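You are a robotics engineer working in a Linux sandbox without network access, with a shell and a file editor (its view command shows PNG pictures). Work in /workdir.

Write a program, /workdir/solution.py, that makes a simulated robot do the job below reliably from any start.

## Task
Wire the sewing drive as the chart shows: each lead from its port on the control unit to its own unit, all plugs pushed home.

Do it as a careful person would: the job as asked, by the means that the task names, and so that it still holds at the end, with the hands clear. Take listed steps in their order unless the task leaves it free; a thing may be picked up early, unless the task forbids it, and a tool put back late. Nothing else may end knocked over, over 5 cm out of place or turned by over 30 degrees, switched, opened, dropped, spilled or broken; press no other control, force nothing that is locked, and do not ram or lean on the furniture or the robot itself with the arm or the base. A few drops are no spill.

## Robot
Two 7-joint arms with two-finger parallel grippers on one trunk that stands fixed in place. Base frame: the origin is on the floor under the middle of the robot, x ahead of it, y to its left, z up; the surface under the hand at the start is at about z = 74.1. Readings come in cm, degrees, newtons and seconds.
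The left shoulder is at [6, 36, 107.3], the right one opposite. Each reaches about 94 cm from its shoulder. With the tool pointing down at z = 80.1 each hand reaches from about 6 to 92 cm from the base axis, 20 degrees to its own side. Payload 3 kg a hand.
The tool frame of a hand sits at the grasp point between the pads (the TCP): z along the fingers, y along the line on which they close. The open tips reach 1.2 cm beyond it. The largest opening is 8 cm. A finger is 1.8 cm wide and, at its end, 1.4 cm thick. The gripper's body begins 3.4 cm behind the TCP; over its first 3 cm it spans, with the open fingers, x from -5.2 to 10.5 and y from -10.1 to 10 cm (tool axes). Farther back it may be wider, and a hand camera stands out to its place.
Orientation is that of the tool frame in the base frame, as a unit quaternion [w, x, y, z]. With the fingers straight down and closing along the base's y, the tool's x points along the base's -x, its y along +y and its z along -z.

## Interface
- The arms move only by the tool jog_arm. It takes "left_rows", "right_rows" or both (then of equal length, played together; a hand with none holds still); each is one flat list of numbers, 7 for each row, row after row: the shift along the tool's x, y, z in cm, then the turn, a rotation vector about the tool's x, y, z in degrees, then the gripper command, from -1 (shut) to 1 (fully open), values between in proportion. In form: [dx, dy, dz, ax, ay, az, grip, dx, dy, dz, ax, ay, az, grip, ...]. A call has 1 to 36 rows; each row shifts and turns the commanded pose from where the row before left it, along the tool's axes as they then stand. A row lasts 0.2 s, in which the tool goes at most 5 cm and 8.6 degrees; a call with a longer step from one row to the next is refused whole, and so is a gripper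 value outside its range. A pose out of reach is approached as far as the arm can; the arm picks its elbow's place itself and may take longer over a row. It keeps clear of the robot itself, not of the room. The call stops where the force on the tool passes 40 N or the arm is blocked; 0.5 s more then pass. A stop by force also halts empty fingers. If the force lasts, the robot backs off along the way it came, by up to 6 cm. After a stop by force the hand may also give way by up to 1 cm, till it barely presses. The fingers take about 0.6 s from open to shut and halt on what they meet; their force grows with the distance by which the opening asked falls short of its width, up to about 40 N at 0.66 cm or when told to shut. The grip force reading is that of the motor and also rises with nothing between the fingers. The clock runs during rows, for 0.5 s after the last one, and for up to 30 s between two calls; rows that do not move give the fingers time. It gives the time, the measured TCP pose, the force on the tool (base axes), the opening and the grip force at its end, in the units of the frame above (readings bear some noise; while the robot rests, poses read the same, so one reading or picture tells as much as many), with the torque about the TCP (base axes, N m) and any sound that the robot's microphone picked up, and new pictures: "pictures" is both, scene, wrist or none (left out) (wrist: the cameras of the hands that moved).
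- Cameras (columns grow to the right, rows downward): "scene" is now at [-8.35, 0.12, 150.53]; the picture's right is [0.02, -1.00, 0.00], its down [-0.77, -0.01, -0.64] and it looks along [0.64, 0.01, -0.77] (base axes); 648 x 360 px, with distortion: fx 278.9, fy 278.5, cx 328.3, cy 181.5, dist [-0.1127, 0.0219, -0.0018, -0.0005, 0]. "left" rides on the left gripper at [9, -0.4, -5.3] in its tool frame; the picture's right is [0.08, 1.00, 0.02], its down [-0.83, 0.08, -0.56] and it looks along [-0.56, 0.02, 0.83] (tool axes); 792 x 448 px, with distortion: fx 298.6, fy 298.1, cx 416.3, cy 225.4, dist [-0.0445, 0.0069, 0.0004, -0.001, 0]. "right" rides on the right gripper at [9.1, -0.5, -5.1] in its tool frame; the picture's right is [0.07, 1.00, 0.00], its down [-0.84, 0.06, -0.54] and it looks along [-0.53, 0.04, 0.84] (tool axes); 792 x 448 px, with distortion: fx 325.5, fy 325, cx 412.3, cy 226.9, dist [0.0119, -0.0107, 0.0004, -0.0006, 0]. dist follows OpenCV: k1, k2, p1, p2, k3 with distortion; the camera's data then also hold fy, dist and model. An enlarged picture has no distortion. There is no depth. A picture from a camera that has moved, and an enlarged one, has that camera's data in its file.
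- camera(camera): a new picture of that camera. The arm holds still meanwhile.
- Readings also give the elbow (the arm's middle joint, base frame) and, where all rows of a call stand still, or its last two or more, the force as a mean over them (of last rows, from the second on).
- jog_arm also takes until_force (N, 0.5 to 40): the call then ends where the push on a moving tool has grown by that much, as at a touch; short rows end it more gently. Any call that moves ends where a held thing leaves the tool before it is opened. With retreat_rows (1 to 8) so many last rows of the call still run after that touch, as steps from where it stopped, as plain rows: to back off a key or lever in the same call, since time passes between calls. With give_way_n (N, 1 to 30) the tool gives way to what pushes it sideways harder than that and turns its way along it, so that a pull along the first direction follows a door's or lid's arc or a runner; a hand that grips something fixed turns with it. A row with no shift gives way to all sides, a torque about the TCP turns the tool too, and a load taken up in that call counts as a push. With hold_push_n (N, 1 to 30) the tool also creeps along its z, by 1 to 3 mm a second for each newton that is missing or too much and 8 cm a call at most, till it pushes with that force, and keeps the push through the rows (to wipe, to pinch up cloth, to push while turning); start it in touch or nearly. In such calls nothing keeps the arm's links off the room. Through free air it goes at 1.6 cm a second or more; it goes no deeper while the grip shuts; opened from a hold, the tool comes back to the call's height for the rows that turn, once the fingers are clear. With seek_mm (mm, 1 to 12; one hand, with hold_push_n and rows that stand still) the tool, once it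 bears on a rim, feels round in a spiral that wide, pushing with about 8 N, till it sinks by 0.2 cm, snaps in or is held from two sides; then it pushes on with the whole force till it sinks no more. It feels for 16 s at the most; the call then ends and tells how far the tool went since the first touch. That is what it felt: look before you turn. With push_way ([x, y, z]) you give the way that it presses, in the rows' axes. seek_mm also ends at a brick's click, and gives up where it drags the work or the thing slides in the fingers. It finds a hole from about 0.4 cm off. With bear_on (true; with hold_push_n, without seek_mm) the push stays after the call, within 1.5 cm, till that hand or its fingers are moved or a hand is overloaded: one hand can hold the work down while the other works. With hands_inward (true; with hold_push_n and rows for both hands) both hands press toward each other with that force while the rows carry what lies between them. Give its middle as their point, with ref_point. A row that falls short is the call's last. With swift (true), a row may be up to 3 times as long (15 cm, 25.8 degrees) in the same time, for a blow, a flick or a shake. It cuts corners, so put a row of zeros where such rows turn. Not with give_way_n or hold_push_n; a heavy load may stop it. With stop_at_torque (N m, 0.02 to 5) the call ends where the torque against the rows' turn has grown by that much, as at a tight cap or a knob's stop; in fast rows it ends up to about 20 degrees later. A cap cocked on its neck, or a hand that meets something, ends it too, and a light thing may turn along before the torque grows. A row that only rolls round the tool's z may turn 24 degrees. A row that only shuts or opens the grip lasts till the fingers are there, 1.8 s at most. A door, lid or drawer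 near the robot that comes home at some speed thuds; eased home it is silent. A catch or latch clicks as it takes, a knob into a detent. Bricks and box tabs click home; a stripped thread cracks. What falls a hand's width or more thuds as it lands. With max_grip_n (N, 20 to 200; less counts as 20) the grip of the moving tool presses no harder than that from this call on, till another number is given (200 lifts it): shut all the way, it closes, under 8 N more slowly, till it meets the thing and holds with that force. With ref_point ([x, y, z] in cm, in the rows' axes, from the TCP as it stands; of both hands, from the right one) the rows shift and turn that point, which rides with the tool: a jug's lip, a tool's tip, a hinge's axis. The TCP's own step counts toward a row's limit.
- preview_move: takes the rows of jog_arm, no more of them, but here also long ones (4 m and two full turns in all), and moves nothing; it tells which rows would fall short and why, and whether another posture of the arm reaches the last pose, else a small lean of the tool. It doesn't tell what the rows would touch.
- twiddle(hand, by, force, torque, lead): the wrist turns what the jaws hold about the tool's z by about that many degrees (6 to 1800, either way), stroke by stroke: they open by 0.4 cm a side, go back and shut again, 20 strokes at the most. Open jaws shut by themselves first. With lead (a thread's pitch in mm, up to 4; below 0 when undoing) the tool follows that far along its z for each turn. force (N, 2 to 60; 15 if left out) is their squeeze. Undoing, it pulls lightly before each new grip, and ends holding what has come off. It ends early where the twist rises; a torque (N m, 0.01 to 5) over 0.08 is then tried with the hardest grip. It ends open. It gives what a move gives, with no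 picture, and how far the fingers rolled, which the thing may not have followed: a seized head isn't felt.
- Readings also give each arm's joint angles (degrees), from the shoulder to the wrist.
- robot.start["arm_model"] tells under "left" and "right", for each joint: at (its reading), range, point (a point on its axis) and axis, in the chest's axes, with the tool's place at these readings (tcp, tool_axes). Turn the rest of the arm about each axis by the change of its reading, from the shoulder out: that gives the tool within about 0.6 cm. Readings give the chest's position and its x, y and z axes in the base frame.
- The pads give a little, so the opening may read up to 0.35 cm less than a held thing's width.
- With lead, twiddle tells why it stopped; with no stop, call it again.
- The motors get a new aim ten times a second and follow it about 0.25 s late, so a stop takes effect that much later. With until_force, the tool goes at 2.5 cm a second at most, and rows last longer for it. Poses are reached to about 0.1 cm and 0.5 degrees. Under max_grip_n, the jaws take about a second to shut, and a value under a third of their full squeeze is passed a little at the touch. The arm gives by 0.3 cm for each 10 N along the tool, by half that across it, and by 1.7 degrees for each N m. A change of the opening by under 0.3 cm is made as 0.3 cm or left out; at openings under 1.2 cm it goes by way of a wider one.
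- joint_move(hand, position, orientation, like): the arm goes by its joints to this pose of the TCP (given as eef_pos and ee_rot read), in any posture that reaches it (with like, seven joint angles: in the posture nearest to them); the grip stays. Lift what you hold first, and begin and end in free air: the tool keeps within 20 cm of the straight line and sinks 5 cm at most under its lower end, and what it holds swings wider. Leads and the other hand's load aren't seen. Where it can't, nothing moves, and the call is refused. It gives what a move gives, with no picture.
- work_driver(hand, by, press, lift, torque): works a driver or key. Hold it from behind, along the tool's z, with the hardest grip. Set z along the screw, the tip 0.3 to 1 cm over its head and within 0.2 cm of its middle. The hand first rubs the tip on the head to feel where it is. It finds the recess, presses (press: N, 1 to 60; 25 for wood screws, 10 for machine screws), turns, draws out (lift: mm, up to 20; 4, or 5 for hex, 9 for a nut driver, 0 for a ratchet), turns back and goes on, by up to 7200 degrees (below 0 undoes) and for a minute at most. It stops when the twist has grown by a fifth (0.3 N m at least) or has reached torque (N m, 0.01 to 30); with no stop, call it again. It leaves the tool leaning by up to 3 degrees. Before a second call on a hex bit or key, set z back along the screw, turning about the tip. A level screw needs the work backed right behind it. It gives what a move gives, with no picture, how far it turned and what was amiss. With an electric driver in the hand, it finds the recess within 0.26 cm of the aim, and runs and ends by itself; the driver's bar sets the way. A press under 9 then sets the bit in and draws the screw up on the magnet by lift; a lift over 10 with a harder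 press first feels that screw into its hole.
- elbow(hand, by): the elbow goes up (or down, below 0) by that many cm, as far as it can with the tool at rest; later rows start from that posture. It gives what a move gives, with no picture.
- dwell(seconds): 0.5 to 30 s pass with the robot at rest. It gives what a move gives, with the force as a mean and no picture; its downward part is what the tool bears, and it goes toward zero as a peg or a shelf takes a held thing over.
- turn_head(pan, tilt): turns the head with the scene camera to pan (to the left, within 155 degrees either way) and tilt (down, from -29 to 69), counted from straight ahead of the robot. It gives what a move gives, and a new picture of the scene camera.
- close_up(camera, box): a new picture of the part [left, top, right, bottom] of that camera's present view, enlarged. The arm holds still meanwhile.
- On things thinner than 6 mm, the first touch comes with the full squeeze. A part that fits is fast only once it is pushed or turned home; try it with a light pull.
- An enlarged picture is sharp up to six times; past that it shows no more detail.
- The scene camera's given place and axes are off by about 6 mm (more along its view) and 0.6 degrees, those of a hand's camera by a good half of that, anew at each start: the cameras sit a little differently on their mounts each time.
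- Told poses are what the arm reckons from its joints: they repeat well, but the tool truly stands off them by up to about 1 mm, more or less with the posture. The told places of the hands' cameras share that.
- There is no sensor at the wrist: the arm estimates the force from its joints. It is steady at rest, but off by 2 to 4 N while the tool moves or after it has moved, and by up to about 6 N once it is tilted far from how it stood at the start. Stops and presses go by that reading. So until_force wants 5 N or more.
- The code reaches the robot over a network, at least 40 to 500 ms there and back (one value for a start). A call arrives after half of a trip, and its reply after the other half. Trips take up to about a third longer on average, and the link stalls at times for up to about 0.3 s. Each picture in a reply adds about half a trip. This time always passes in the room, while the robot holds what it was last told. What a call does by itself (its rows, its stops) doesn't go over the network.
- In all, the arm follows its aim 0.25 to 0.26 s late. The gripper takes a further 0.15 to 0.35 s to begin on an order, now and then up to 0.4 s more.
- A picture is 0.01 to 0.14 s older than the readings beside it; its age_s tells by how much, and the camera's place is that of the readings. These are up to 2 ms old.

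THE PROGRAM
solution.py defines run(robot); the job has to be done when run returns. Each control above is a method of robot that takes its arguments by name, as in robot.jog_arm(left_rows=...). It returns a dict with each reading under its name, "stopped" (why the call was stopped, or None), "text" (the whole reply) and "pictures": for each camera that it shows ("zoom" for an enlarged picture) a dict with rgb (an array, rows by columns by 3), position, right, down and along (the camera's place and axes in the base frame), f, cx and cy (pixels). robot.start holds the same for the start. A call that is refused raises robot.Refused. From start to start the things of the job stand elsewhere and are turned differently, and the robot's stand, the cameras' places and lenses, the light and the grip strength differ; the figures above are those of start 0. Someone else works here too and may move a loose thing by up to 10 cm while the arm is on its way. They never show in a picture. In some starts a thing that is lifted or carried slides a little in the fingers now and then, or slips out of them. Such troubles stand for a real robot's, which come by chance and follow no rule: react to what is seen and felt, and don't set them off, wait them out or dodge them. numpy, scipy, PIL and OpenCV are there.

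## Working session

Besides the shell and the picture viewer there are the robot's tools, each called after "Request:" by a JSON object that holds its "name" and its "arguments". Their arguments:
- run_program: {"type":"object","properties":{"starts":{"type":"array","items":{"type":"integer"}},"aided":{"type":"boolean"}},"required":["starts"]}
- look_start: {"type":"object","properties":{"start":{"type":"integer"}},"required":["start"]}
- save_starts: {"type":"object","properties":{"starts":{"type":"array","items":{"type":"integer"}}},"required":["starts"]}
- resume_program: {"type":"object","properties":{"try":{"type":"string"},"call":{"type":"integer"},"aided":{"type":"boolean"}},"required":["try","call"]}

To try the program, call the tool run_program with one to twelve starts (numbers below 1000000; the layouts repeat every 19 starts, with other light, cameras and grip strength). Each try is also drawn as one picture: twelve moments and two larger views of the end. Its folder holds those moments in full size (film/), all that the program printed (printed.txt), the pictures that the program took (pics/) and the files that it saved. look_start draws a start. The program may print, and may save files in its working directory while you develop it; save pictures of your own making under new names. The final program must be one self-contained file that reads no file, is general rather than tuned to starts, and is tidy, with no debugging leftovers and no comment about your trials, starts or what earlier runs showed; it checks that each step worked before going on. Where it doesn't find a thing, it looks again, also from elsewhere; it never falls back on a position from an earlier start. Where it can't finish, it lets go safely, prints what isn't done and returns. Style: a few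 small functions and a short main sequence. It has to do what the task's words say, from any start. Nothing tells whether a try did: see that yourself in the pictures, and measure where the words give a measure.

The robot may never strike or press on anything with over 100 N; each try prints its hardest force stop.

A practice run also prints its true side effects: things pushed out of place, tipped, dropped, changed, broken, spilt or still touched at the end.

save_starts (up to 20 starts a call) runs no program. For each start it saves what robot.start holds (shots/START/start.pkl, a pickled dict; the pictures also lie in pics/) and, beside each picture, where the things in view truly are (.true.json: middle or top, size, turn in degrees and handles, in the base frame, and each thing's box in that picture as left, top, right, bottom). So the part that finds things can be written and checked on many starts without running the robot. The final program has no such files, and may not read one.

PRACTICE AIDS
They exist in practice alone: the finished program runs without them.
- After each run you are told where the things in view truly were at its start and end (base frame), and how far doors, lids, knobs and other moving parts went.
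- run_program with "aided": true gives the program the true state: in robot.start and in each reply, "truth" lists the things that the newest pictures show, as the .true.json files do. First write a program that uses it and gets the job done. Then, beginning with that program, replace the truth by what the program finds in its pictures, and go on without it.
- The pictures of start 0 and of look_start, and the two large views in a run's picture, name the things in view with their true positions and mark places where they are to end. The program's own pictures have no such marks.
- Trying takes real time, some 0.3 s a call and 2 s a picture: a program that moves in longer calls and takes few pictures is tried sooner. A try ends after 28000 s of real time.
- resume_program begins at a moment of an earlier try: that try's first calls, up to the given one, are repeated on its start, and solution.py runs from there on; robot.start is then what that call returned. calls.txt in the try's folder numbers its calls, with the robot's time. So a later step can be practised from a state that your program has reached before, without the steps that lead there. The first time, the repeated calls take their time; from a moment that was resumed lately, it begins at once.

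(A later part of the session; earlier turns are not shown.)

```bash
cd /workdir && cat src/h_hang.py src/i_plug.py
```

```text
# Getting a plug upright: one hand lets the lead hang, and the other takes the lower plug as it will plug it in.

GRIP = at(-0.2, 0, 0.6) @ turn(y=-28) @ DOWN
HANGING_HEIGHT = 9


def hang(holder, drive, spot, twist):
    """Lets the lead hang still over a spot: two touches on the table stop its swing."""
    cord = (DOWN @ holder.plug)[:3, 2:]
    fall = cord[:, 1] + [*(6.5 * cord[:2, 0] / norm(cord[:2, 0])), 5.5 * cord[2, 0] - 39.3]
    yaw = twist - 180 * holder.side * holder.cord_ahead
    yaw -= 180 * holder.side * round((holder.side * yaw + 100) / 280)

    def with_plug_at(height):
        return spot @ at(z=height) @ turn(z=yaw) @ at(*-fall) @ DOWN
    top = with_plug_at(15)
    holder.travel(at(*(drive.frame @ at(-10, drive.local(holder.pose)[1]) - top)[:2, 3]) @ top, top, step=2.5)
    holder.move(with_plug_at(-1), step=2.5)
    holder.move(with_plug_at(4.5), with_plug_at(0.5), with_plug_at(HANGING_HEIGHT), step=0.35)
    if not holder.holds:
        raise Setback('the lead slipped out')


def find_hanging_plug(taker, lead, expected, stance):
    """The pose of a plug that hangs near the expected one."""
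    views, span = [], np.arange(-5, 5.1, 0.9)
    for aside, go in ((6, taker.glide), (-6, taker.move)):
        go(expected @ at(-7, aside * taker.side, 14) @ stance)
        views.append(taker.look(expected, (8, 10, 12)))
    seeds = expected @ nudges(grid(span, span, span, [0], [0], [0, 90]))
    plug, score = lead.find(views, seeds, (0.5, 0.5, 0.5, 14, 14, 25), (0.4, 0.08))
    note('far', round(score, 2), (inverse(expected) @ plug)[:3, 3].round(1), angles(inverse(expected) @ plug).round(), versus(plug, lead))
    if score > 0.2:
        taker.move(at(*(plug - expected)[:3, 3]) @ expected @ at(-5, 0, 6) @ stance)
        views.append(taker.look(plug, (5, 5, 9)))
        fits = [lead.find(views, plug @ turn(z=spin), (0.3, 0.3, 0.3, 10, 10, 15), (0.3, 0.08)) for spin in (0, 45, 90, 135)]
        plug, score = max(fits, key=lambda fit: fit[1])
        note('near', np.round([f[1] for f in fits], 2), angles(inverse(expected) @ plug).round(), versus(plug, lead)); joints(*taker.rig.hands)
    if score < 0.25:
        raise Setback(f'the hanging {lead.colour} plug is not to be seen')
    return plug


def hangs_still(taker, lead, plug):
    """Whether pictures taken one after the other show the plug at the same place."""
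    shapes = [likeness(taker.look(plug, (3, 3, 4)).rgb, lead.colour) > 0.5 for _ in range(3)]
    changed = cv2.erode(np.uint8(np.any(shapes, 0) & ~np.all(shapes, 0)), np.ones((15, 15)))
    note('swing', changed.sum(), np.all(shapes, 0).sum(), versus(plug, lead))
    return changed.sum() < 1500


def measure_held_plug(hand, lead, sure=0.37):
    """Notes how the plug sits between the fingers. Where the picture leaves doubt, it sits as it did."""
    before, span = hand.pose @ hand.plug, np.arange(-1.2, 1.3, 0.3)
    view = hand.look(before, (3, 3, 7))

    def likely(poses):
        return 1 - 0.2 * np.tanh(norm((poses - before)[:, :3, 3], axis=1))

    def sharpness(poses, gap):
        inside, outside, share = view.across(lead.shape, poses, gap)
        return likely(poses) * np.nansum(share * np.tanh(norm(inside - outside, axis=-1) / 40), 1)
    rough, _ = search(lambda poses, gap: likely(poses) * lead.match([view], poses, gap),
                      before @ nudges(grid(span, [0], span, [0], [0], [0])), (0.3, 0.1, 0.2, 3, 0, 0), (0.2, 0.05))
    plug, score = max((search(sharpness, seed, (0.15, 0.05, 0.1, 1.5, 0, 0), (0.06, 0.02), 16) for seed in (before, rough)),
                      key=lambda fit: fit[1])
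    if score > sure or apart(plug, before) < 0.25:
        hand.plug = inverse(hand.pose) @ plug
    note('held', round(score, 2), hand.reading('grip_width'), (GRIP @ hand.plug)[:3, 3].round(2), angles(GRIP @ hand.plug).round(), versus(hand.pose @ hand.plug, lead))
    hand.ready = score > 0.15 and norm((GRIP @ hand.plug)[:3, 3]) < 1.1


def hanging_spot(drive, taker):
    """A bare spot of the table at the right distance from the taker's shoulder, facing away from it."""
    places = apply(drive.frame, grid([-12, -10.5, -9], -taker.side * np.arange(16, 53), [0]))[:, :2]
    room = norm(places[:, None] - drive.cords[::7, :2], axis=-1).min(1, initial=4)
    place = places[np.argmin(np.abs(norm(places - taker.shoulder, axis=1) - 79) - room + RANDOM.random(len(places)))]
    return at(*place, drive.frame[2, 3]) @ turn(z=heading(place - taker.shoulder) - 8 * taker.side)


def present_plug(drive, lead, holder, taker):
    """Hangs the lead so that its lower plug is still and faces the taker. Gives the plug and the way to come at it."""
    twist = 0
    for last_try in (False, False, True):
        spot = hanging_spot(drive, taker)
        hang(holder, drive, spot, twist)
        plug = find_hanging_plug(taker, lead, spot @ at(z=HANGING_HEIGHT), turn(x=19 * taker.side) @ turn(y=-7) @ GRIP)
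        spin = 0 if lead.is_round else (angles(inverse(spot) @ plug)[0] + 90) % 180 - 90
        if hangs_still(taker, lead, plug) or last_try:
            if abs(spin) < 30:
                return plug, at(*(plug - spot)[:3, 3]) @ spot @ turn(z=np.clip(spin, -12, 12))
            twist -= spin
        taker.move(at(z=10) @ taker.pose)
        taker.glide(drive.rest(taker))
    raise Setback('the hanging plug faces the wrong way')


def take_hanging_plug(rig, drive, lead, holder):
    """The free hand takes the lower plug. It leans sideways, so that the cord passes beside it."""
    taker = rig.other(holder)
    taker.opening = 8
    taker.move(at(z=26 - drive.local(taker.pose)[2]) @ taker.pose)
    taker.glide(drive.rest(taker))
    plug, facing = present_plug(drive, lead, holder, taker)
    x, y, z = (inverse(facing) @ plug)[:3, 2]
    tilt = -taker.side * heading([z, y])
    roll = min(19 + 0.6 * max(tilt, 0), tilt + 32)
    grip = facing @ turn(x=roll * taker.side) @ turn(y=np.clip(heading([z, x]), -20, -3)) @ GRIP
    taker.glide(at(*-4 * facing[:3, 0]) @ grip)
    taker.move(grip, step=1)
    debug_look(taker, plug); note('before', versus(plug, lead)); joints(taker)
    taker.set_opening(0)
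    if not -0.3 < taker.reading('grip_width') - lead.size[1] < 0.15:
        taker.set_opening(8)
        raise Setback(f'the fingers missed the hanging {lead.colour} plug')
    x, _, z = (GRIP @ inverse(grip) @ plug)[:3, 2]
    taker.plug, y = inverse(GRIP) @ turn(y=heading([z, x]) + 1.5), drive.local(plug)[1]
    rig.move({holder: drive.facing(holder, -11, y + 2 * holder.side, 42), taker: drive.facing(taker, -13, y + 15 * taker.side, 15, 25)})
    taker.glide(taker.pose)
    rig.move({holder: drive.facing(holder, -13, drive.middle + 13 * holder.side, 20, 10),
              taker: drive.facing(taker, -13, drive.middle + 13 * taker.side, 13, 15)}, step=3)
    debug_scene(rig); joints(*rig.hands)
    measure_held_plug(taker, lead)


def set_down(rig, drive, lead, hand):
    """Lays the plug in this hand on the table: near the other end if that is fast, else with the lead drawn out."""
    other, (_, y, z) = rig.other(hand), drive.local(hand.pose)
    if other.holds:
        y = drive.middle + 13 * hand.side
        rig.move({hand: drive.facing(hand, -14, y, 16), other: drive.facing(other, -13, y + 26 * other.side, 14, 20)})
    else:
        other.travel(drive.over(-12, drive.middle + 48 * other.side, 26))
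        if z > 30:
            hand.travel(drive.facing(hand, -10, drive.middle - 6 * hand.side, 46))
        y = 0.6 * y if lead.plugged else drive.middle + 25 * hand.side
        hand.travel(drive.facing(hand, -12, y, 16), step=2)
    hand.move(drive.facing(hand, -14, y, 7), step=2)
    hand.feel(drive.facing(hand, -14, y, 2.6), 8)
    debug_scene(rig); joints(*rig.hands)
    hand.set_opening(5)
    hand.move(at(z=12) @ hand.pose, step=2)


# Plugging in.

def approach(rig, drive, lead, hand, guess):
    """Brings a hand over a socket, with the other one close by if it holds the other end, and finds the socket."""
    other, (x, y, _) = rig.other(hand), drive.local(guess)
    waiting = drive.facing(other, -7, y + 25 * other.side, 17, 20)
    if not other.holds:
        other.travel(at(z=24 - drive.local(other.pose)[2]) @ other.pose, drive.over(-12, y + 42 * other.side, 26))
        waiting = other.pose
    rig.move({hand: drive.over(x / 2 - 7, y, 18, lean=14 - x), other: waiting})
    measure_held_plug(hand, lead)
    for aside in (0, 2, -2):
        views = []
        for shift in ((-2, aside, 12), (-1, aside, 6)):
            hand.glide(guess @ at(*shift) @ GRIP)
            views.append(hand.look(guess, (4.5, 4.5, 1)))
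        joints(hand, other); debug_scene(rig)
        with contextlib.suppress(Setback):
            return find_socket(views, mouth(lead.is_round, drive.scale), guess, (0.8, 0.8, 0.5), 0.5, 0 if lead.is_round else 2)
    raise Setback(f'the socket for the {lead.colour} plug is not to be seen')


def push_home(hand, lead, seat, pitch):
    """Sets the plug's nose on the socket, feels it in and presses. Tells whether it went in, and whether it snapped home."""
    for gap in (1.0, 0.4):
        hand.move(at(z=lead.nose + gap) @ seat @ turn(y=pitch) @ inverse(hand.plug), step=1)
    debug_look(hand, seat); note('aim', versus(hand.pose @ hand.plug, lead))
    hand.rig.jog({hand: [[0.0] * 6 + [-1]] * 3}, hold_push_n=30, seek_mm=5, push_way=(-hand.pose[2, :3]).tolist())
    height = (inverse(seat) @ hand.pose @ hand.plug)[2, 3]
    note('push', pitch, (inverse(seat) @ hand.pose @ hand.plug)[:3, 3].round(2), hand.reading('wrist_force'), hand.rig.readings.get('heard'), hand.rig.readings['stopped'])
    return height < 0.55, height < 0.55 and 'snap' in str(hand.rig.readings.get('heard'))


def plug_in(rig, drive, lead):
    """Plugs the lead into its unit or, once that is done, into its port."""
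    holding, end = [hand for hand in rig.hands if hand.holds], 'port' if 'unit' in lead.plugged else 'unit'
    guess = drive.socket(lead.slot, end)
    hand = holding[0 if lead.slot < 2 or lead.slot == 2 and guess[1, 3] > 0 else -1]
    if lead.is_round:
        guess = guess @ turn(z=-hand.side * np.clip(3 * (norm(guess[:2, 3] - hand.shoulder) - 82), 0, 25))
    socket, entered = approach(rig, drive, lead, hand, guess), True
    for pitch in (0, 4, -4, 7, -7):
        measure_held_plug(hand, lead, 0.3 if pitch else 0.4)
        if not (hand.holds and hand.ready):
            raise Setback(f'the {lead.colour} plug has slid in the fingers')
        entered, home = push_home(hand, lead, socket @ lead.seat, pitch if entered else 2 * pitch)
        if home:
            lead.plugged[end] = socket @ lead.seat
            hand.set_opening(lead.size[1] + 0.7)
            hand.move(socket @ at(-3, 0, 1.5) @ inverse(socket) @ hand.pose, socket @ at(-6, 0, 9) @ GRIP, step=1.5)
            debug_look(hand, socket @ lead.seat); note('seated', lead.colour, end, versus(socket @ lead.seat, lead))
            hand.glide(socket @ at(-11, 0, 15) @ turn(y=-10) @ DOWN)
            return
        hand.move(at(z=2.2) @ hand.pose, step=0.5)
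    hand.ready = False
    raise Setback(f'the {lead.colour} plug does not go in')


def nearer_hand(rig, drive, pose):
    """The hand on this pose's side, after both have gone to rest."""
    rig.move({hand: drive.rest(hand) for hand in rig.hands})
    return rig.hands[int(pose[1, 3] < 0)]


def unplug(rig, drive, lead):
    """Takes the plugged end out again, to let the lead hang from it."""
    (end, seat), = lead.plugged.items()
    hand = nearer_hand(rig, drive, seat)
    hand.opening = lead.size[1] + (0.8 if end == 'port' else 1.5)
    hand.move(seat @ at(-11, 0, 14) @ turn(y=-10) @ DOWN, seat @ at(-4, 0, 2) @ GRIP)
    hand.move(seat @ GRIP, step=0.5, until_force=12)
    hand.set_opening(0)
    hand.plug = inverse(GRIP)
    hand.move(at(z=3) @ hand.pose, step=0.3)
    lead.plugged.clear()
    if not hand.holds:
        raise Setback(f'the {lead.colour} plug has left its socket')
    hand.move(at(z=12) @ hand.pose, step=1, until_force=15)
    measure_held_plug(hand, lead)


def is_home(rig, drive, lead, seat):
    """Whether a plug is seen to stand in its seat, from one of several places."""
    hand = nearer_hand(rig, drive, seat)
    for x, aside, z in ((-12, 0, 24), (-13, 6, 14), (-13, -6, 14)):
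        hand.move(drive.over(x, drive.local(seat)[1] + aside, z))
        plug, score = lead.find([hand.look(seat, (5, 5, 8))], seat, (0, 0.3, 0.4, 0, 0, 0), (0.2, 0.05), 10)
        note('home', lead.colour, round(float(score), 2), (inverse(seat) @ plug)[:3, 3].round(2), versus(seat, lead))
        if score > 0.15 and apart(plug, seat) < 0.9:
            return True
    return False
```

```bash
cd /workdir && cat ed.py && cat kmock.py && cat t_sv.py && cat t_x.py && cat off.py
```

```text
def sub(f, a, b):
    s = open(f).read(); assert s.count(a) == 1, (f, a, s.count(a)); open(f, 'w').write(s.replace(a, b))
# kinematic dry runs: kmock.py N [SEED0]  -> where the arms come near their joint limits
import sys, os, collections, contextlib, io
os.environ['OPENBLAS_NUM_THREADS']='1'
from kem import *
import glob
src=''.join(open(f).read() for f in sorted(glob.glob('/workdir/'+os.environ.get('SRC','src')+'/[a-y]_*.py')))
S0=pickle.load(open('/workdir/shots/0/start.pkl','rb'))
G={}; exec(compile(src,'src','exec'),G); at,turn,inverse=G['at'],G['turn'],G['inverse']
for n in 'note versus joints debug_look debug_scene debug_setback'.split(): G[n]=lambda *a:''
class Stuck(Exception): pass
def site():
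    f=sys._getframe(); out=[]
    while f:
        if f.f_code.co_filename=='src' and f.f_code.co_name not in('call','glide','jog','move','head_for','travel','feel','attempt','next_step','work_on'): out.append(f'{f.f_code.co_name}+{f.f_lineno-f.f_code.co_firstlineno}')
        f=f.f_back
    return '<'.join(out[:2])
STAT=collections.defaultdict(list); TRACE=[]
class Robot:
    class Refused(Exception): pass
    def __init__(s):
        s.start=S0; s.r={k:v for k,v in S0.items() if k!='pictures'}; s.q={h:K[h].at.copy() for h in K}; s.p={h:fk(h,s.q[h])[0] for h in K}; s.lead=None
    def put(s,h,p):
        s.p[h]=p; s.r[h+'_eef_pos']=p[:3,3].tolist(); s.r[h+'_ee_rot']=np.roll(Rot.from_matrix(p[:3,:3]).as_quat(),1).tolist(); s.r[h+'_joint angles']=s.q[h].tolist()
        TRACE.append((site(),h,s.q[h].round().astype(int).tolist()))
    def jog_arm(s,**k):
        s.r=dict(s.r,stopped=None,text='',heard='snap')
        for h in K:
            if h+'_rows' in k:
                rows=np.reshape(k[h+'_rows'],(-1,7)); p=last=s.p[h]; least=(99,None)
                for i,n in enumerate(G['nudges'](rows[:,:6])):
                    p=p@n
                    if i==len(rows)-1 or abs(p-last)[:3,3].max()>1.5 or abs(p-last)[:3,:3].max()>.05:
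                        s.q[h],err=step(h,s.q[h],p,3); last=p; r=room(h,s.q[h])
                        if err>.5: r=r-9
                        if r.min()<least[0]: least=(r.min(),r.argmin()+1)
                        if err>.5: s.put(h,p); STAT[site()].append(least[0]); raise Stuck(site(),int(least[1]),h,s.q[h].round().astype(int).tolist())
                STAT[site()].append(least[0])
                p=at(z=-1.4*('seek_mm' in k))@p; s.put(h,p)
                w=4*rows[-1,6]+4; s.r[h+'_grip_width']=w if w else min(s.r[h+'_grip_width'],s.lead.size[1]-.08)
        s.r['time']+=len(rows)*.2+.7
        return s.r
    def joint_move(s,hand,position,orientation,like):
        s.r=dict(s.r,stopped=None,text=''); p=at(*position); p[:3,:3]=Rot.from_quat(np.roll(orientation,-1)).as_matrix()
        q,err=nearest(hand,p,np.array(like,float))
        if err>.1: raise Stuck(site(),'noik',hand,q.round().astype(int).tolist())
        P=np.array([fk(hand,s.q[hand]+(q-s.q[hand])*t)[0][:3,3] for t in np.linspace(0,1,9)]); L=np.linspace(P[0],P[-1],40)
        dev=np.linalg.norm(P[:,None]-L,axis=2).min(1).max(); sink=min(P[0,2],P[-1,2])-P[:,2].min()
        STAT['dev '+site()].append(-dev); STAT['sink '+site()].append(-sink)
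        if dev>20 or sink>5: raise Stuck(site(),'noway',hand,s.q[hand].round().astype(int).tolist())
        s.q[hand]=q; s.put(hand,p); s.r['time']+=2; return s.r
def job(seed,show=False):
    R=np.random.default_rng(seed); TRACE.clear()
    robot=Robot(); rig=G['Rig'](robot); d=G['Drive'].__new__(G['Drive'])
    x,y=R.choice([49,52,56,61,66,70.5]),R.uniform(-19,9); y=min(y,-3) if x>66 else y
    d.frame=at(x,y,74.1+R.uniform(-1,1))@turn(z=np.clip(y*.3+R.normal()*3,-8,8)); d.scale=R.uniform(.96,1.11); d.middle=-(d.frame@at(-12))[1,3]/d.frame[1,1]
    d.cords=G['apply'](d.frame,np.c_[R.uniform(-20,-5,70),R.uniform(-40,40,70),np.zeros(70)])
    G['Hand'].look=lambda *a:None
    def find(s,views,seeds,*a,**k):
        if np.ndim(seeds)==3: s.found=seeds[len(seeds)//2-1]*0+at(*seeds[:,:3,3].mean(0)+R.normal(size=3)*[1.5,1.5,1])@turn(z=G['heading'](seeds[0][:,0]))@turn(R.normal()*8,R.choice([-3,-15,-15,-28])+R.normal()*3)@turn(z=R.normal()*(15 if R.random()<.6 else 50))
        return getattr(s,'found',seeds) if a[0][0] else seeds,.6
    G['Lead'].find=find; G['hangs_still']=lambda *a:True; G['find_socket']=lambda v,s,g,*a,**k:g
    def held(hand,lead,*a): hand.ready=True
    G['measure_held_plug']=held
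    lead=robot.lead=G['Lead']('red',R.integers(5),d.scale); hand=rig.hands[R.integers(2)]
    info=(seed,int(x),round(y),int(lead.slot),hand.name)
    try:
        G['clear_hands'](rig,d)
        plug=d.frame@at(R.uniform(-19,-5),d.middle+hand.side*R.uniform(0,30),.7)@turn(z=90*(hand.side if R.random()<.7 else -hand.side)+R.normal()*20)@turn(y=90)
        _,grip,hand.opening=G['plan_grip'](hand,plug,lead.size,d.obstacles(),[],d.cords); hand.move(at(*plug[:3,3])@turn(z=G['heading'](-grip[:,0]))@at(z=24)@G['DOWN'],at(z=7)@grip,grip); hand.set_opening(0); hand.plug=inverse(grip)@plug; hand.move(at(z=24)@grip)
        for i in range(9):
            if len(lead.plugged)<2:
                with contextlib.suppress(G['Setback']): G['next_step'](rig,d,lead)
        G['clear_hands'](rig,d)
        for seat in lead.plugged.values(): G['is_home'](rig,d,lead,seat)
    except Stuck as s: return info,s.args
    return info,None
if __name__=='__main__':
    if sys.argv[1]=='show':
        print(job(int(sys.argv[2])))
        for t in TRACE[-int(sys.argv[3]):]: print(*t)
        sys.exit()
    n,s0=int(sys.argv[1]),int((sys.argv+[0])[2]); bad=collections.defaultdict(list)
    for seed in range(s0,s0+n):
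        info,r=job(seed)
        if r: bad[r[:2]].append((info,r[2:]))
    print('stuck',sum(map(len,bad.values())),'of',n)
    for k,v in sorted(bad.items(),key=lambda kv:-len(kv[1])): print(len(v),*k,*v[0],'x:',sorted(i[0][1] for i in v)[::max(1,len(v)//5)])
    for k,v in STAT.items():
        if np.percentile(v,2)<(6 if ' ' not in k else -2): print('   ',k,len(v),np.percentile(v,[0,2,10,50]).round().astype(int))
# offline dry run of survey / uppermost / choose_plug on the stored sweeps
from off import *
SL={'yellow':2,'green':1,'blue':3,'red':0,'white':4}
F=pickle.load(open('frames.pkl','rb'))
def versus(*a): return ''
for st in map(int,sys.argv[1:]):
    L=survey_log(st); B,k=F[st][:2]; D=Drive.__new__(Drive); D.frame,D.scale=B,k
    D.table = apply(B, grid(range(-240, 100), range(-520, 520), [3]) / 10).reshape(340, 1040, 3)
    rig=Rig.__new__(Rig); rig.move=lambda *a:None; rig.hands=[]
    for h,s in((0,1),(1,-1)):
        H=Hand.__new__(Hand); H.side=s; H.shoulder=np.array([6,36*s]); H.look=lambda *a,q=[V(L[12+h]),V(L[10+h])]:q.pop(); rig.hands.append(H)
    leads=[Lead(c,SL[c],k) for c in SL]; t0=time.time()
    survey(rig,D,leads,0); D.cords=np.zeros((0,3)); t1=time.time(); out=[]; rest=list(leads)
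    while rest:
        ld=uppermost(rest); N=[]
        sys.modules["off"].note=lambda *a: N.append(a)
        try: ch=choose_plug(rig.hands,D,ld,rest)[1]
        except Setback: ch=None
        T=[t for t in L[0]['start_truth'] if t['name']==ld.colour+' plug']
        out.append(ld.colour[0]+' '+' '.join(('*' if P is ch else '')+f"{s:.2f}/{n[4]:.1f}"+('s' if n[5]<1.7 else '')+('' if T and min(norm(P[:3,3]-t['centre']) for t in T)<.7 else 'FALSE') for (P,s),n in zip(ld.lying,N))); rest.remove(ld)
    print(st,' | '.join(out),f'{t1-t0:.0f}s {time.time()-t1:.0f}s')
from off import *
SL={'yellow':2,'green':1,'blue':3,'red':0,'white':4}; F=pickle.load(open('frames.pkl','rb')); ims=[]
for run,st in [(25,s) for s in (0,3,4,9,11,13,14,17)]+[(0,s) for s in range(19)]:
    L=[e for e in load(run,st) if e['tag']=='survey'][:4] if run else survey_log(st)[10:14]; B,k=F[st][:2]
    T=apply(B, grid(range(-240, 100), range(-520, 520), [3]) / 10).reshape(340, 1040, 3)
    fl=[np.nan_to_num(V(e).colours(T)) for e in L]; bare=[np.float32(cv2.medianBlur(np.uint8(r.clip(0, 255)), 61)) for r in fl]
    M={c:[*map(Lead(c,SL[c],k).trace,fl,bare)] for c in SL}; G={c:[*map(gaps_in,M[c])] for c in SL}
    print(run,st,*[f'{a[0]}<{b[0]}:{n}' for a in M for b in M for n in [sum(int((g*m).sum()) for g,m in zip(G[a],M[b]))] if n],end=' | ')
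import pickle, glob, sys, time, os
from montage import montage
for _f in sorted(glob.glob('/workdir/src/[a-y]_*.py')): exec(compile(open(_f).read(), _f, 'exec'))
np.set_printoptions(suppress=True, linewidth=200)
def load(run, st='*'):
    return pickle.load(open(glob.glob(f'/workdir/runs/{int(run):03d}_start{st}/**/log.pkl', recursive=True)[0], 'rb'))
def survey_log(st): return load(9 if st == 14 else 10 if st < 12 else 11, st)
def rgb(e):
    p = e['pic']
    if 'rgb' not in p: p['rgb'] = cv2.imdecode(p['png'], 1)
    return p['rgb']
def V(e): rgb(e); return View(e['pic'], e['shift'], e['gain'])
def bgr(e): return np.ascontiguousarray(rgb(e)[:, :, ::-1])
def draw(im, view, shape, pose, col=(0, 0, 255), r=1):
    w = view.across(shape, pose[None], .1)[2][0]
    for u, v in view.pixels(apply(pose, shape[w > 1e-4, 0])):
        if abs(u) < 1e4 and abs(v) < 1e4: cv2.circle(im, (int(round(u)), int(round(v))), r, col, -1)
    return im
def crop(im, view, P, half, size=200):
    u, v = view.pixels(P); s = half * norm(view.matrix[0] - view.matrix[2] * (view.matrix[0] @ view.matrix[2])) / ((P - view.eye) @ view.matrix[2])
    k = size / 2 / s
    return cv2.warpAffine(im, np.float32([[k, 0, size / 2 - k * u], [0, k, size / 2 - k * v]]), (size, size))
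def label(im, s): cv2.putText(im, s, (3, 14), 0, .45, (255, 0, 255), 1); return im
def flat(view, pose, X, Y, s=20, mul=1):
    xs, ys = np.arange(X, -X, -1 / s), np.arange(Y, -Y, -1 / s)
    G = np.stack([*np.meshgrid(xs, ys, indexing='ij'), np.zeros((len(xs), len(ys)))], -1)
    return np.uint8(np.nan_to_num(view.colours(apply(pose, G)) * mul).clip(0, 255)[:, :, ::-1]).copy()
def note(*a): pass
def versus(*a): return ''
```

```bash
cd /workdir && cat sh2.py t_close.py; for s in 0 4 8; do echo == $s; grep -E "LEAD|choice|down|picked|SETBACK" runs/026_start$s/notes.txt | cut -c1-170; done
```

```text
from off import *
ims=[]; cols=int(sys.argv[1]); w=min(1500//cols,792)
for a in sys.argv[2:]:
    r,s,idx=a.split(':'); L=load(r,s)
    for k in idx.split(','):
        for i in ([int(k)] if k.lstrip('-').isdigit() else [i for i,e in enumerate(L) if k in (e['tag'],f"{e['tag']}.{e['colour']}")]):
            e=L[i]; ims.append(label(cv2.resize(bgr(e),(w,w*448//792),interpolation=cv2.INTER_AREA),f"{s}: {i} {e['tag']} {e.get('time')}"))
montage(ims,cols,'v/a.png')
from off import *
SL={'red':0,'green':1,'yellow':2,'blue':3,'white':4}
F=pickle.load(open('frames.pkl','rb')); ims=[]; res=[]
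def sharp(ld,views,poses,gap):
    tot=1
    for view in views:
        inside, outside, share = view.across(ld.shape, poses, gap)
        tot=tot*np.nansum(share * np.tanh(norm(inside - outside, axis=-1) / 40), 1)
    return tot**(1/len(views))
for run,st in ((22,0),(22,3),(22,4),(22,13),(22,17),(23,5),(23,4)):
    L=load(run,st); B,k=F[st][:2]
    idx=[i for i,e in enumerate(L) if e['tag']=='pick_up'][::2]
    seen=[]
    for i in idx:
        e=L[i]; c=e['colour']; ld=Lead(c,SL[c],k); vs=[V(L[i]),V(L[i+1])]
        T=[t for t in e['truth'] if t['name']==c+' plug']
        if not T: continue
        t=min(T,key=lambda t:norm(t['centre']-e['place'][:3,3]))
        if any(norm(np.subtract(t['centre'],s))<.3 for s in seen): continue
        seen.append(t['centre'])
        P,s=ld.find(vs,e['place'],(0.3, 0.3, 0.4, 8, 6, 15))
        D=Drive.__new__(Drive); D.frame=B; Q,s2=ld.find_lying(vs,e['place'],D)
        o=[]
        for X in (e['place'],P,Q):
            lev=at(*(X@at(z=.05 if ld.is_round else -.125))[:3,3])@turn(z=heading(X[:,2]))
            o.append([*(inverse(lev)@[*t['centre'],1])[:3],(heading(X[:,2])-t['yaw'])%180-90])
        res.append(o)
        print(st,c[0],f'{s2:.2f}',np.round(o[2][:3],2),end='; ')
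        ims.append(label(crop(draw(bgr(L[i+1]),vs[1],ld.shape,Q),vs[1],P[:3,3],3.5,210),f'{st} {i}'))
montage(ims[:35],7,'v/a.png')
r=np.array(res); print(np.median(r,0).round(2),np.percentile(abs(r),85,axis=0).round(2))
== 0
  16.3 LEAD yellow
  16.3 choice [48.14 19.43 74.68] 0.47 cost 0.0 2.9 -0.0 #8 true [-0.05  0.12 -0.33] tilt 90/90 yaw -1
  16.3 choice [52.44 18.48 74.68] 0.44 cost 0.0 2.9 0.0 #8 true [-0.13  0.09 -0.38] tilt 89/90 yaw -2
  37.2 choice [48.14 19.38 74.68] 0.36 cost 0.0 2.9 -0.1 #10 true [ 0.    0.11 -0.28] tilt 94/90 yaw 8
  37.2 choice [52.45 18.22 74.68] 0.43 cost 0.0 2.9 0.0 #10 true [-0.12  0.14 -0.13] tilt 87/90 yaw -0
  43.6 down 0.11 2.943572577025761 [-0. -0. -1.]
  45.0 picked 1.65
 227.7 LEAD blue
 227.7 choice [59.17 12.76 74.68] 0.46 cost 0.2 2.9 -0.8 #55 true [-0.21  0.08 -0.63] tilt 99/90 yaw -49
 227.7 choice [59.05 15.01 74.68] 0.44 cost 0.13 2.9 -0.8 #55 true [-0.37 -0.01 -0.16] tilt 94/90 yaw -89
 246.8 choice [58.44 11.39 74.65] 0.31 cost 0.36 2.9 0.7 #57 true [-0.36  0.13  0.97] tilt 87/90 yaw -58
 246.8 choice [58.92 14.85 74.71] 0.39 cost 0.0 2.9 0.0 #57 true [-0.14  0.3  -0.31] tilt 88/90 yaw -2
 252.6 down 0.02 2.943572577025761 [-0. -0. -1.]
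 258.3 picked 2.05
 259.8 SETBACK the grip on the blue plug failed [] 
 274.8 LEAD blue
 274.8 choice [58.81 12.77 74.68] 0.46 cost 0.2 2.9 -0.8 #64 true [-0.23  0.09 -0.52] tilt 98/90 yaw 90
 274.8 choice [58.74 15.06 74.68] 0.46 cost 0.21 2.9 -0.6 #64 true [-0.17 -0.45 -0.13] tilt 86/92 yaw -81
 293.9 choice [58.18 11.5  74.65] 0.3 cost 0.42 2.9 0.7 #66 true [-0.36  0.08  0.95] tilt 85/90 yaw 81
 293.9 choice [58.57 14.84 74.7 ] 0.39 cost 0.0 2.9 0.0 #66 true [ 0.12 -0.42 -0.42] tilt 88/92 yaw -47
 299.6 down 0.09 2.943572577025761 [-0. -0. -1.]
 305.4 picked 2.05
 307.0 SETBACK the grip on the blue plug failed [] 
 321.7 LEAD blue
 321.7 choice [58.53 12.82 74.68] 0.45 cost 0.21 2.9 0.5 #73 true [-0.26  0.02 -0.48] tilt 98/91 yaw 87
 321.7 choice [57.98 11.33 74.75] 0.35 cost 0.26 2.9 -0.1 #73 true [-0.1   0.15 -1.16] tilt 100/91 yaw 78
 341.1 choice [57.86 11.38 74.76] 0.35 cost 0.4 2.9 0.1 #75 true [-0.1  -0.25  1.15] tilt 81/91 yaw 82
 341.1 choice [57.86 11.37 74.68] 0.36 cost 0.38 2.9 -0.1 #75 true [-0.27  0.21 -1.15] tilt 93/91 yaw 83
 346.8 down 0.22 2.943572577025761 [-0. -0. -1.]
 348.3 picked 1.33
 382.8 SETBACK the hanging blue plug is not to be seen ['take_hanging_plug:776', 'present_plug:760'] 
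 411.8 SETBACK the hanging blue plug is not to be seen ['take_hanging_plug:776', 'present_plug:760'] 
 441.4 SETBACK the hanging blue plug is not to be seen ['take_hanging_plug:776', 'present_plug:760'] 
 474.8 LEAD green
 474.8 choice [55.71 -2.34 74.68] 0.47 cost 3.19 1.8 2.8 #91 true [-0.06  0.14 -0.16] tilt 96/90 yaw 4
 474.8 choice [52.11 -1.19 74.68] 0.45 cost 1.21 1.8 2.9 #91 true [-0.04  0.16 -0.31] tilt 93/90 yaw 1
 492.8 choice [55.66 -2.31 74.68] 0.42 cost 1.83 1.8 2.9 #93 true [-0.11  0.06 -0.19] tilt 93/90 yaw 0
 492.8 choice [52.09 -1.16 74.72] 0.35 cost 0.69 1.8 3.0 #93 true [ 0.05  0.13 -0.33] tilt 89/90 yaw -2
 498.4 down 0.06 1.75 [ 0.07  0.   -1.  ]
 499.7 picked 0.24
 680.6 LEAD red
 680.6 choice [ 59.06 -26.37  74.66] 0.53 cost 0.0 2.5 0.0 #138 true [-0.18  0.08 -0.24] tilt 87/90 yaw 4
 680.6 choice [ 67.43 -26.17  74.66] 0.52 cost 0.1 2.5 -0.1 #138 true [-0.13  0.3   0.04] tilt 100/90 yaw -16
 695.7 choice [ 59.13 -26.12  74.66] 0.57 cost 0.02 2.5 -0.0 #140 true [-0.12 -0.09 -0.03] tilt 90/90 yaw -0
 695.7 choice [ 67.43 -26.17  74.66] 0.0 cost 0.1 2.5 -0.1 #140 true [-0.13  0.3   0.04] tilt 100/90 yaw -16
 700.8 down 0.11 2.4952253429334226 [-0.  0. -1.]
 702.1 picked 1.22
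 857.3 LEAD white
 857.3 choice [ 45.68 -22.4   74.65] 0.73 cost 0.15 2.5 0.6 #179 true [-0.13 -0.08 -0.1 ] tilt 89/90 yaw 1
 857.3 choice [ 48.47 -21.    74.66] 0.72 cost 2.77 2.5 -0.5 #179 true [-0.14 -0.02 -0.11] tilt 92/90 yaw -1
 868.5 choice [ 45.77 -22.4   74.83] 0.59 cost 0.17 2.5 0.6 #181 true [ 0.1  -0.05 -0.07] tilt 88/90 yaw 3
 868.5 choice [ 48.52 -21.03  74.85] 0.59 cost 2.59 1.8 2.6 #181 true [ 0.06 -0.01 -0.13] tilt 89/90 yaw 1
 873.9 down 0.19 2.4952253429334226 [ 0.  0. -1.]
 875.2 picked 1.18
1027.4 LEAD blue
1027.4 choice [47.22 27.62 74.7 ] 0.5 cost 0.29 2.9 -0.6 #220 true [-0.27 -0.25 -0.16] tilt 82/83 yaw -1
1027.4 choice [50.56 27.97 74.68] 0.49 cost 0.5 1.8 3.0 #220 true [-0.15 -0.05 -0.17] tilt 86/90 yaw 2
1035.7 choice [47.24 27.43 74.67] 0.42 cost 0.47 2.9 -0.6 #222 true [-0.28 -0.14 -0.27] tilt 81/83 yaw -0
1035.7 choice [50.51 28.   74.69] 0.42 cost 0.5 1.8 3.0 #222 true [-0.14 -0.03 -0.13] tilt 86/90 yaw 2
1040.9 down 0.03 2.943572577025761 [ 0. -0. -1.]
1042.2 picked 1.66
1152.4 SETBACK the hanging plug faces the wrong way ['take_hanging_plug:776'] 
1500.2 SETBACK the blue plug does not go in [] 
== 4
  18.3 LEAD yellow
  18.3 choice [46.13 16.79 73.74] 0.56 cost 0.0 3.0 -0.0 #8 true [-0.09 -0.01  0.02] tilt 91/90 yaw -0
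  18.3 choice [52.3  17.82 73.74] 0.51 cost 0.0 3.0 -0.0 #8 true [-0.12 -0.11 -0.14] tilt 91/89 yaw 2
  36.6 choice [46.13 16.79 73.74] 0.0 cost 0.0 3.0 -0.0 #10 true [-0.09 -0.01  0.02] tilt 91/90 yaw -0
  36.6 choice [52.33 17.85 73.74] 0.48 cost 0.0 3.0 0.0 #10 true [-0.07 -0.11 -0.14] tilt 87/89 yaw 0
  42.2 down 0.07 3.0394722627679682 [ 0. -0. -1.]
  43.5 picked 1.75
 147.7 SETBACK the right hand did not get there ['plug_in:855', 'approach:825'] ['left hand out of reach, approached as far as the arm can: row 3 (row 3: joint 5, 6 at it
 150.4 SETBACK the right hand did not get there ['plug_in:855', 'approach:825'] ['left hand out of reach, approached as far as the arm can: row 2 (row 2: joint 5, 6 at it
 153.0 SETBACK the right hand did not get there ['plug_in:855', 'approach:825'] ['left hand out of reach, approached as far as the arm can: row 1 (row 1: joint 5, 6 at it
 155.4 SETBACK the left hand did not get there [] ['left hand out of reach, approached as far as the arm can: row 1 (row 1: joint 5, 6 at its end (1 is at the shoulder); 
 197.4 LEAD yellow
 197.4 choice [ 40.64 -23.6   73.73] 0.5 cost 0.01 3.0 -0.1 #40 true [-0.24  0.1  -0.33] tilt 100/90 yaw 27
 197.4 choice [49.77  5.41 73.73] 0.49 cost 0.65 3.0 -0.8 #40 true [-0.19  0.08 -0.95] tilt 95/90 yaw -3
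 218.2 choice [ 40.01 -23.4   73.7 ] 0.31 cost 0.01 3.0 0.0 #42 true [-0.36 -0.27 -0.79] tilt 87/90 yaw 27
 218.2 choice [49.77  5.41 73.73] 0.0 cost 0.65 3.0 -0.8 #42 true [-0.19  0.08 -0.95] tilt 95/90 yaw -3
 223.7 down 0.09 3.0394722627679682 [-0.  0. -1.]
 224.9 picked 1.36
 274.4 SETBACK stopped in row 2 (left hand): the held thing left the tool; the commanded pose is now the measured one ['set_down:802'] 
 424.2 SETBACK the yellow plug has slid in the fingers [] 
 561.7 LEAD green
 561.7 choice [41.21 -9.32 73.72] 0.55 cost 0.15 3.0 0.7 #119 true [-0.14 -0.26 -0.59] tilt 83/90 yaw 3
 575.9 choice [41.02 -9.69 73.63] 0.48 cost 0.35 3.0 0.6 #121 true [-0.18 -0.07 -0.22] tilt 88/90 yaw -0
 580.3 down 1.21 3.0394722627679682 [ 0.  0. -1.]
 580.3 SETBACK the fingers met something on their way down [] 
== 8
  20.1 LEAD yellow
  20.1 choice [43.05 25.65 73.9 ] 0.49 cost 0.0 3.0 0.1 #8 true [ 0.06 -0.02 -0.26] tilt 82/90 yaw -13
  20.1 choice [47.98 26.11 73.89] 0.44 cost 0.0 3.0 0.1 #8 true [ 0.05  0.04 -0.23] tilt 81/90 yaw -3
  43.1 choice [42.96 25.62 73.89] 0.44 cost 0.0 3.0 0.1 #10 true [ 0.08 -0.06 -0.22] tilt 86/90 yaw -0
  43.1 choice [47.88 26.13 73.9 ] 0.43 cost 0.0 3.0 0.0 #10 true [ 0.08 -0.09 -0.22] tilt 87/90 yaw -1
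  49.2 down 0.09 2.9911793147019745 [-0. -0. -1.]
  50.7 picked 1.72
 219.6 LEAD red
 219.6 choice [ 54.7  -15.49  73.87] 0.5 cost 0.47 2.5 0.5 #49 true [ 0.09  0.04 -0.06] tilt 98/90 yaw -3
 219.6 choice [ 57.7  -22.85  73.87] 0.48 cost 0.0 2.5 -0.0 #49 true [ 0.15  0.48 -2.37] tilt 91/89 yaw 2
 237.5 choice [ 54.7  -15.49  73.87] 0.0 cost 0.47 2.5 0.5 #51 true [ 0.09  0.04 -0.06] tilt 98/90 yaw -3
 237.5 choice [ 58.04 -23.03  73.87] 0.27 cost 0.0 2.5 0.1 #51 true [-0.17  0.34 -2.52] tilt 85/89 yaw -3
 242.9 down 0.04 2.530590348064324 [-0.  0. -1.]
 244.4 picked 0.55
 245.7 SETBACK the grip on the red plug failed [] 
 261.6 LEAD green
 261.6 choice [44.9   3.51 73.89] 0.57 cost 0.63 3.0 -0.8 #58 true [ 0.09 -0.04 -0.14] tilt 94/90 yaw 4
 261.6 choice [48.72  2.54 73.88] 0.54 cost 0.43 3.0 0.5 #58 true [ 0.08 -0.04 -0.03] tilt 98/90 yaw 8
 283.6 choice [44.96  3.61 73.87] 0.48 cost 1.62 3.0 -0.6 #60 true [ 0.04 -0.05 -0.26] tilt 85/90 yaw 2
 283.6 choice [48.82  2.68 73.88] 0.52 cost 0.66 1.8 3.1 #60 true [ 0.07 -0.03 -0.22] tilt 87/90 yaw 1
 289.9 down 0.12 1.75 [ 0.05 -0.05 -1.  ]
 291.4 picked 0.45
 489.0 LEAD blue
 489.0 choice [60.4  22.13 73.89] 0.49 cost 0.39 3.0 -1.2 #105 true [ 0.09 -0.1  -0.08] tilt 110/90 yaw 26
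 489.0 choice [55.56 27.44 73.89] 0.48 cost 0.11 3.0 -0.1 #105 true [ 0.1  -0.05 -0.14] tilt 97/90 yaw 8
 506.2 choice [60.4  22.13 73.89] 0.0 cost 0.39 3.0 -1.2 #107 true [ 0.09 -0.1  -0.08] tilt 110/90 yaw 26
 506.2 choice [55.56 27.56 73.82] 0.5 cost 0.1 3.0 0.0 #107 true [ 0.03 -0.02 -0.27] tilt 90/90 yaw -1
 511.6 down 0.13 2.9911793147019745 [-0. -0. -1.]
 513.1 picked 1.74
 667.5 SETBACK it found no way there; nothing moved [] 
```

```bash
cd /workdir && python3 sh2.py 3 26:0:56,57,66,75 26:4:41,42 26:8:50,51 26:4:121
```

```text
(no output)
```

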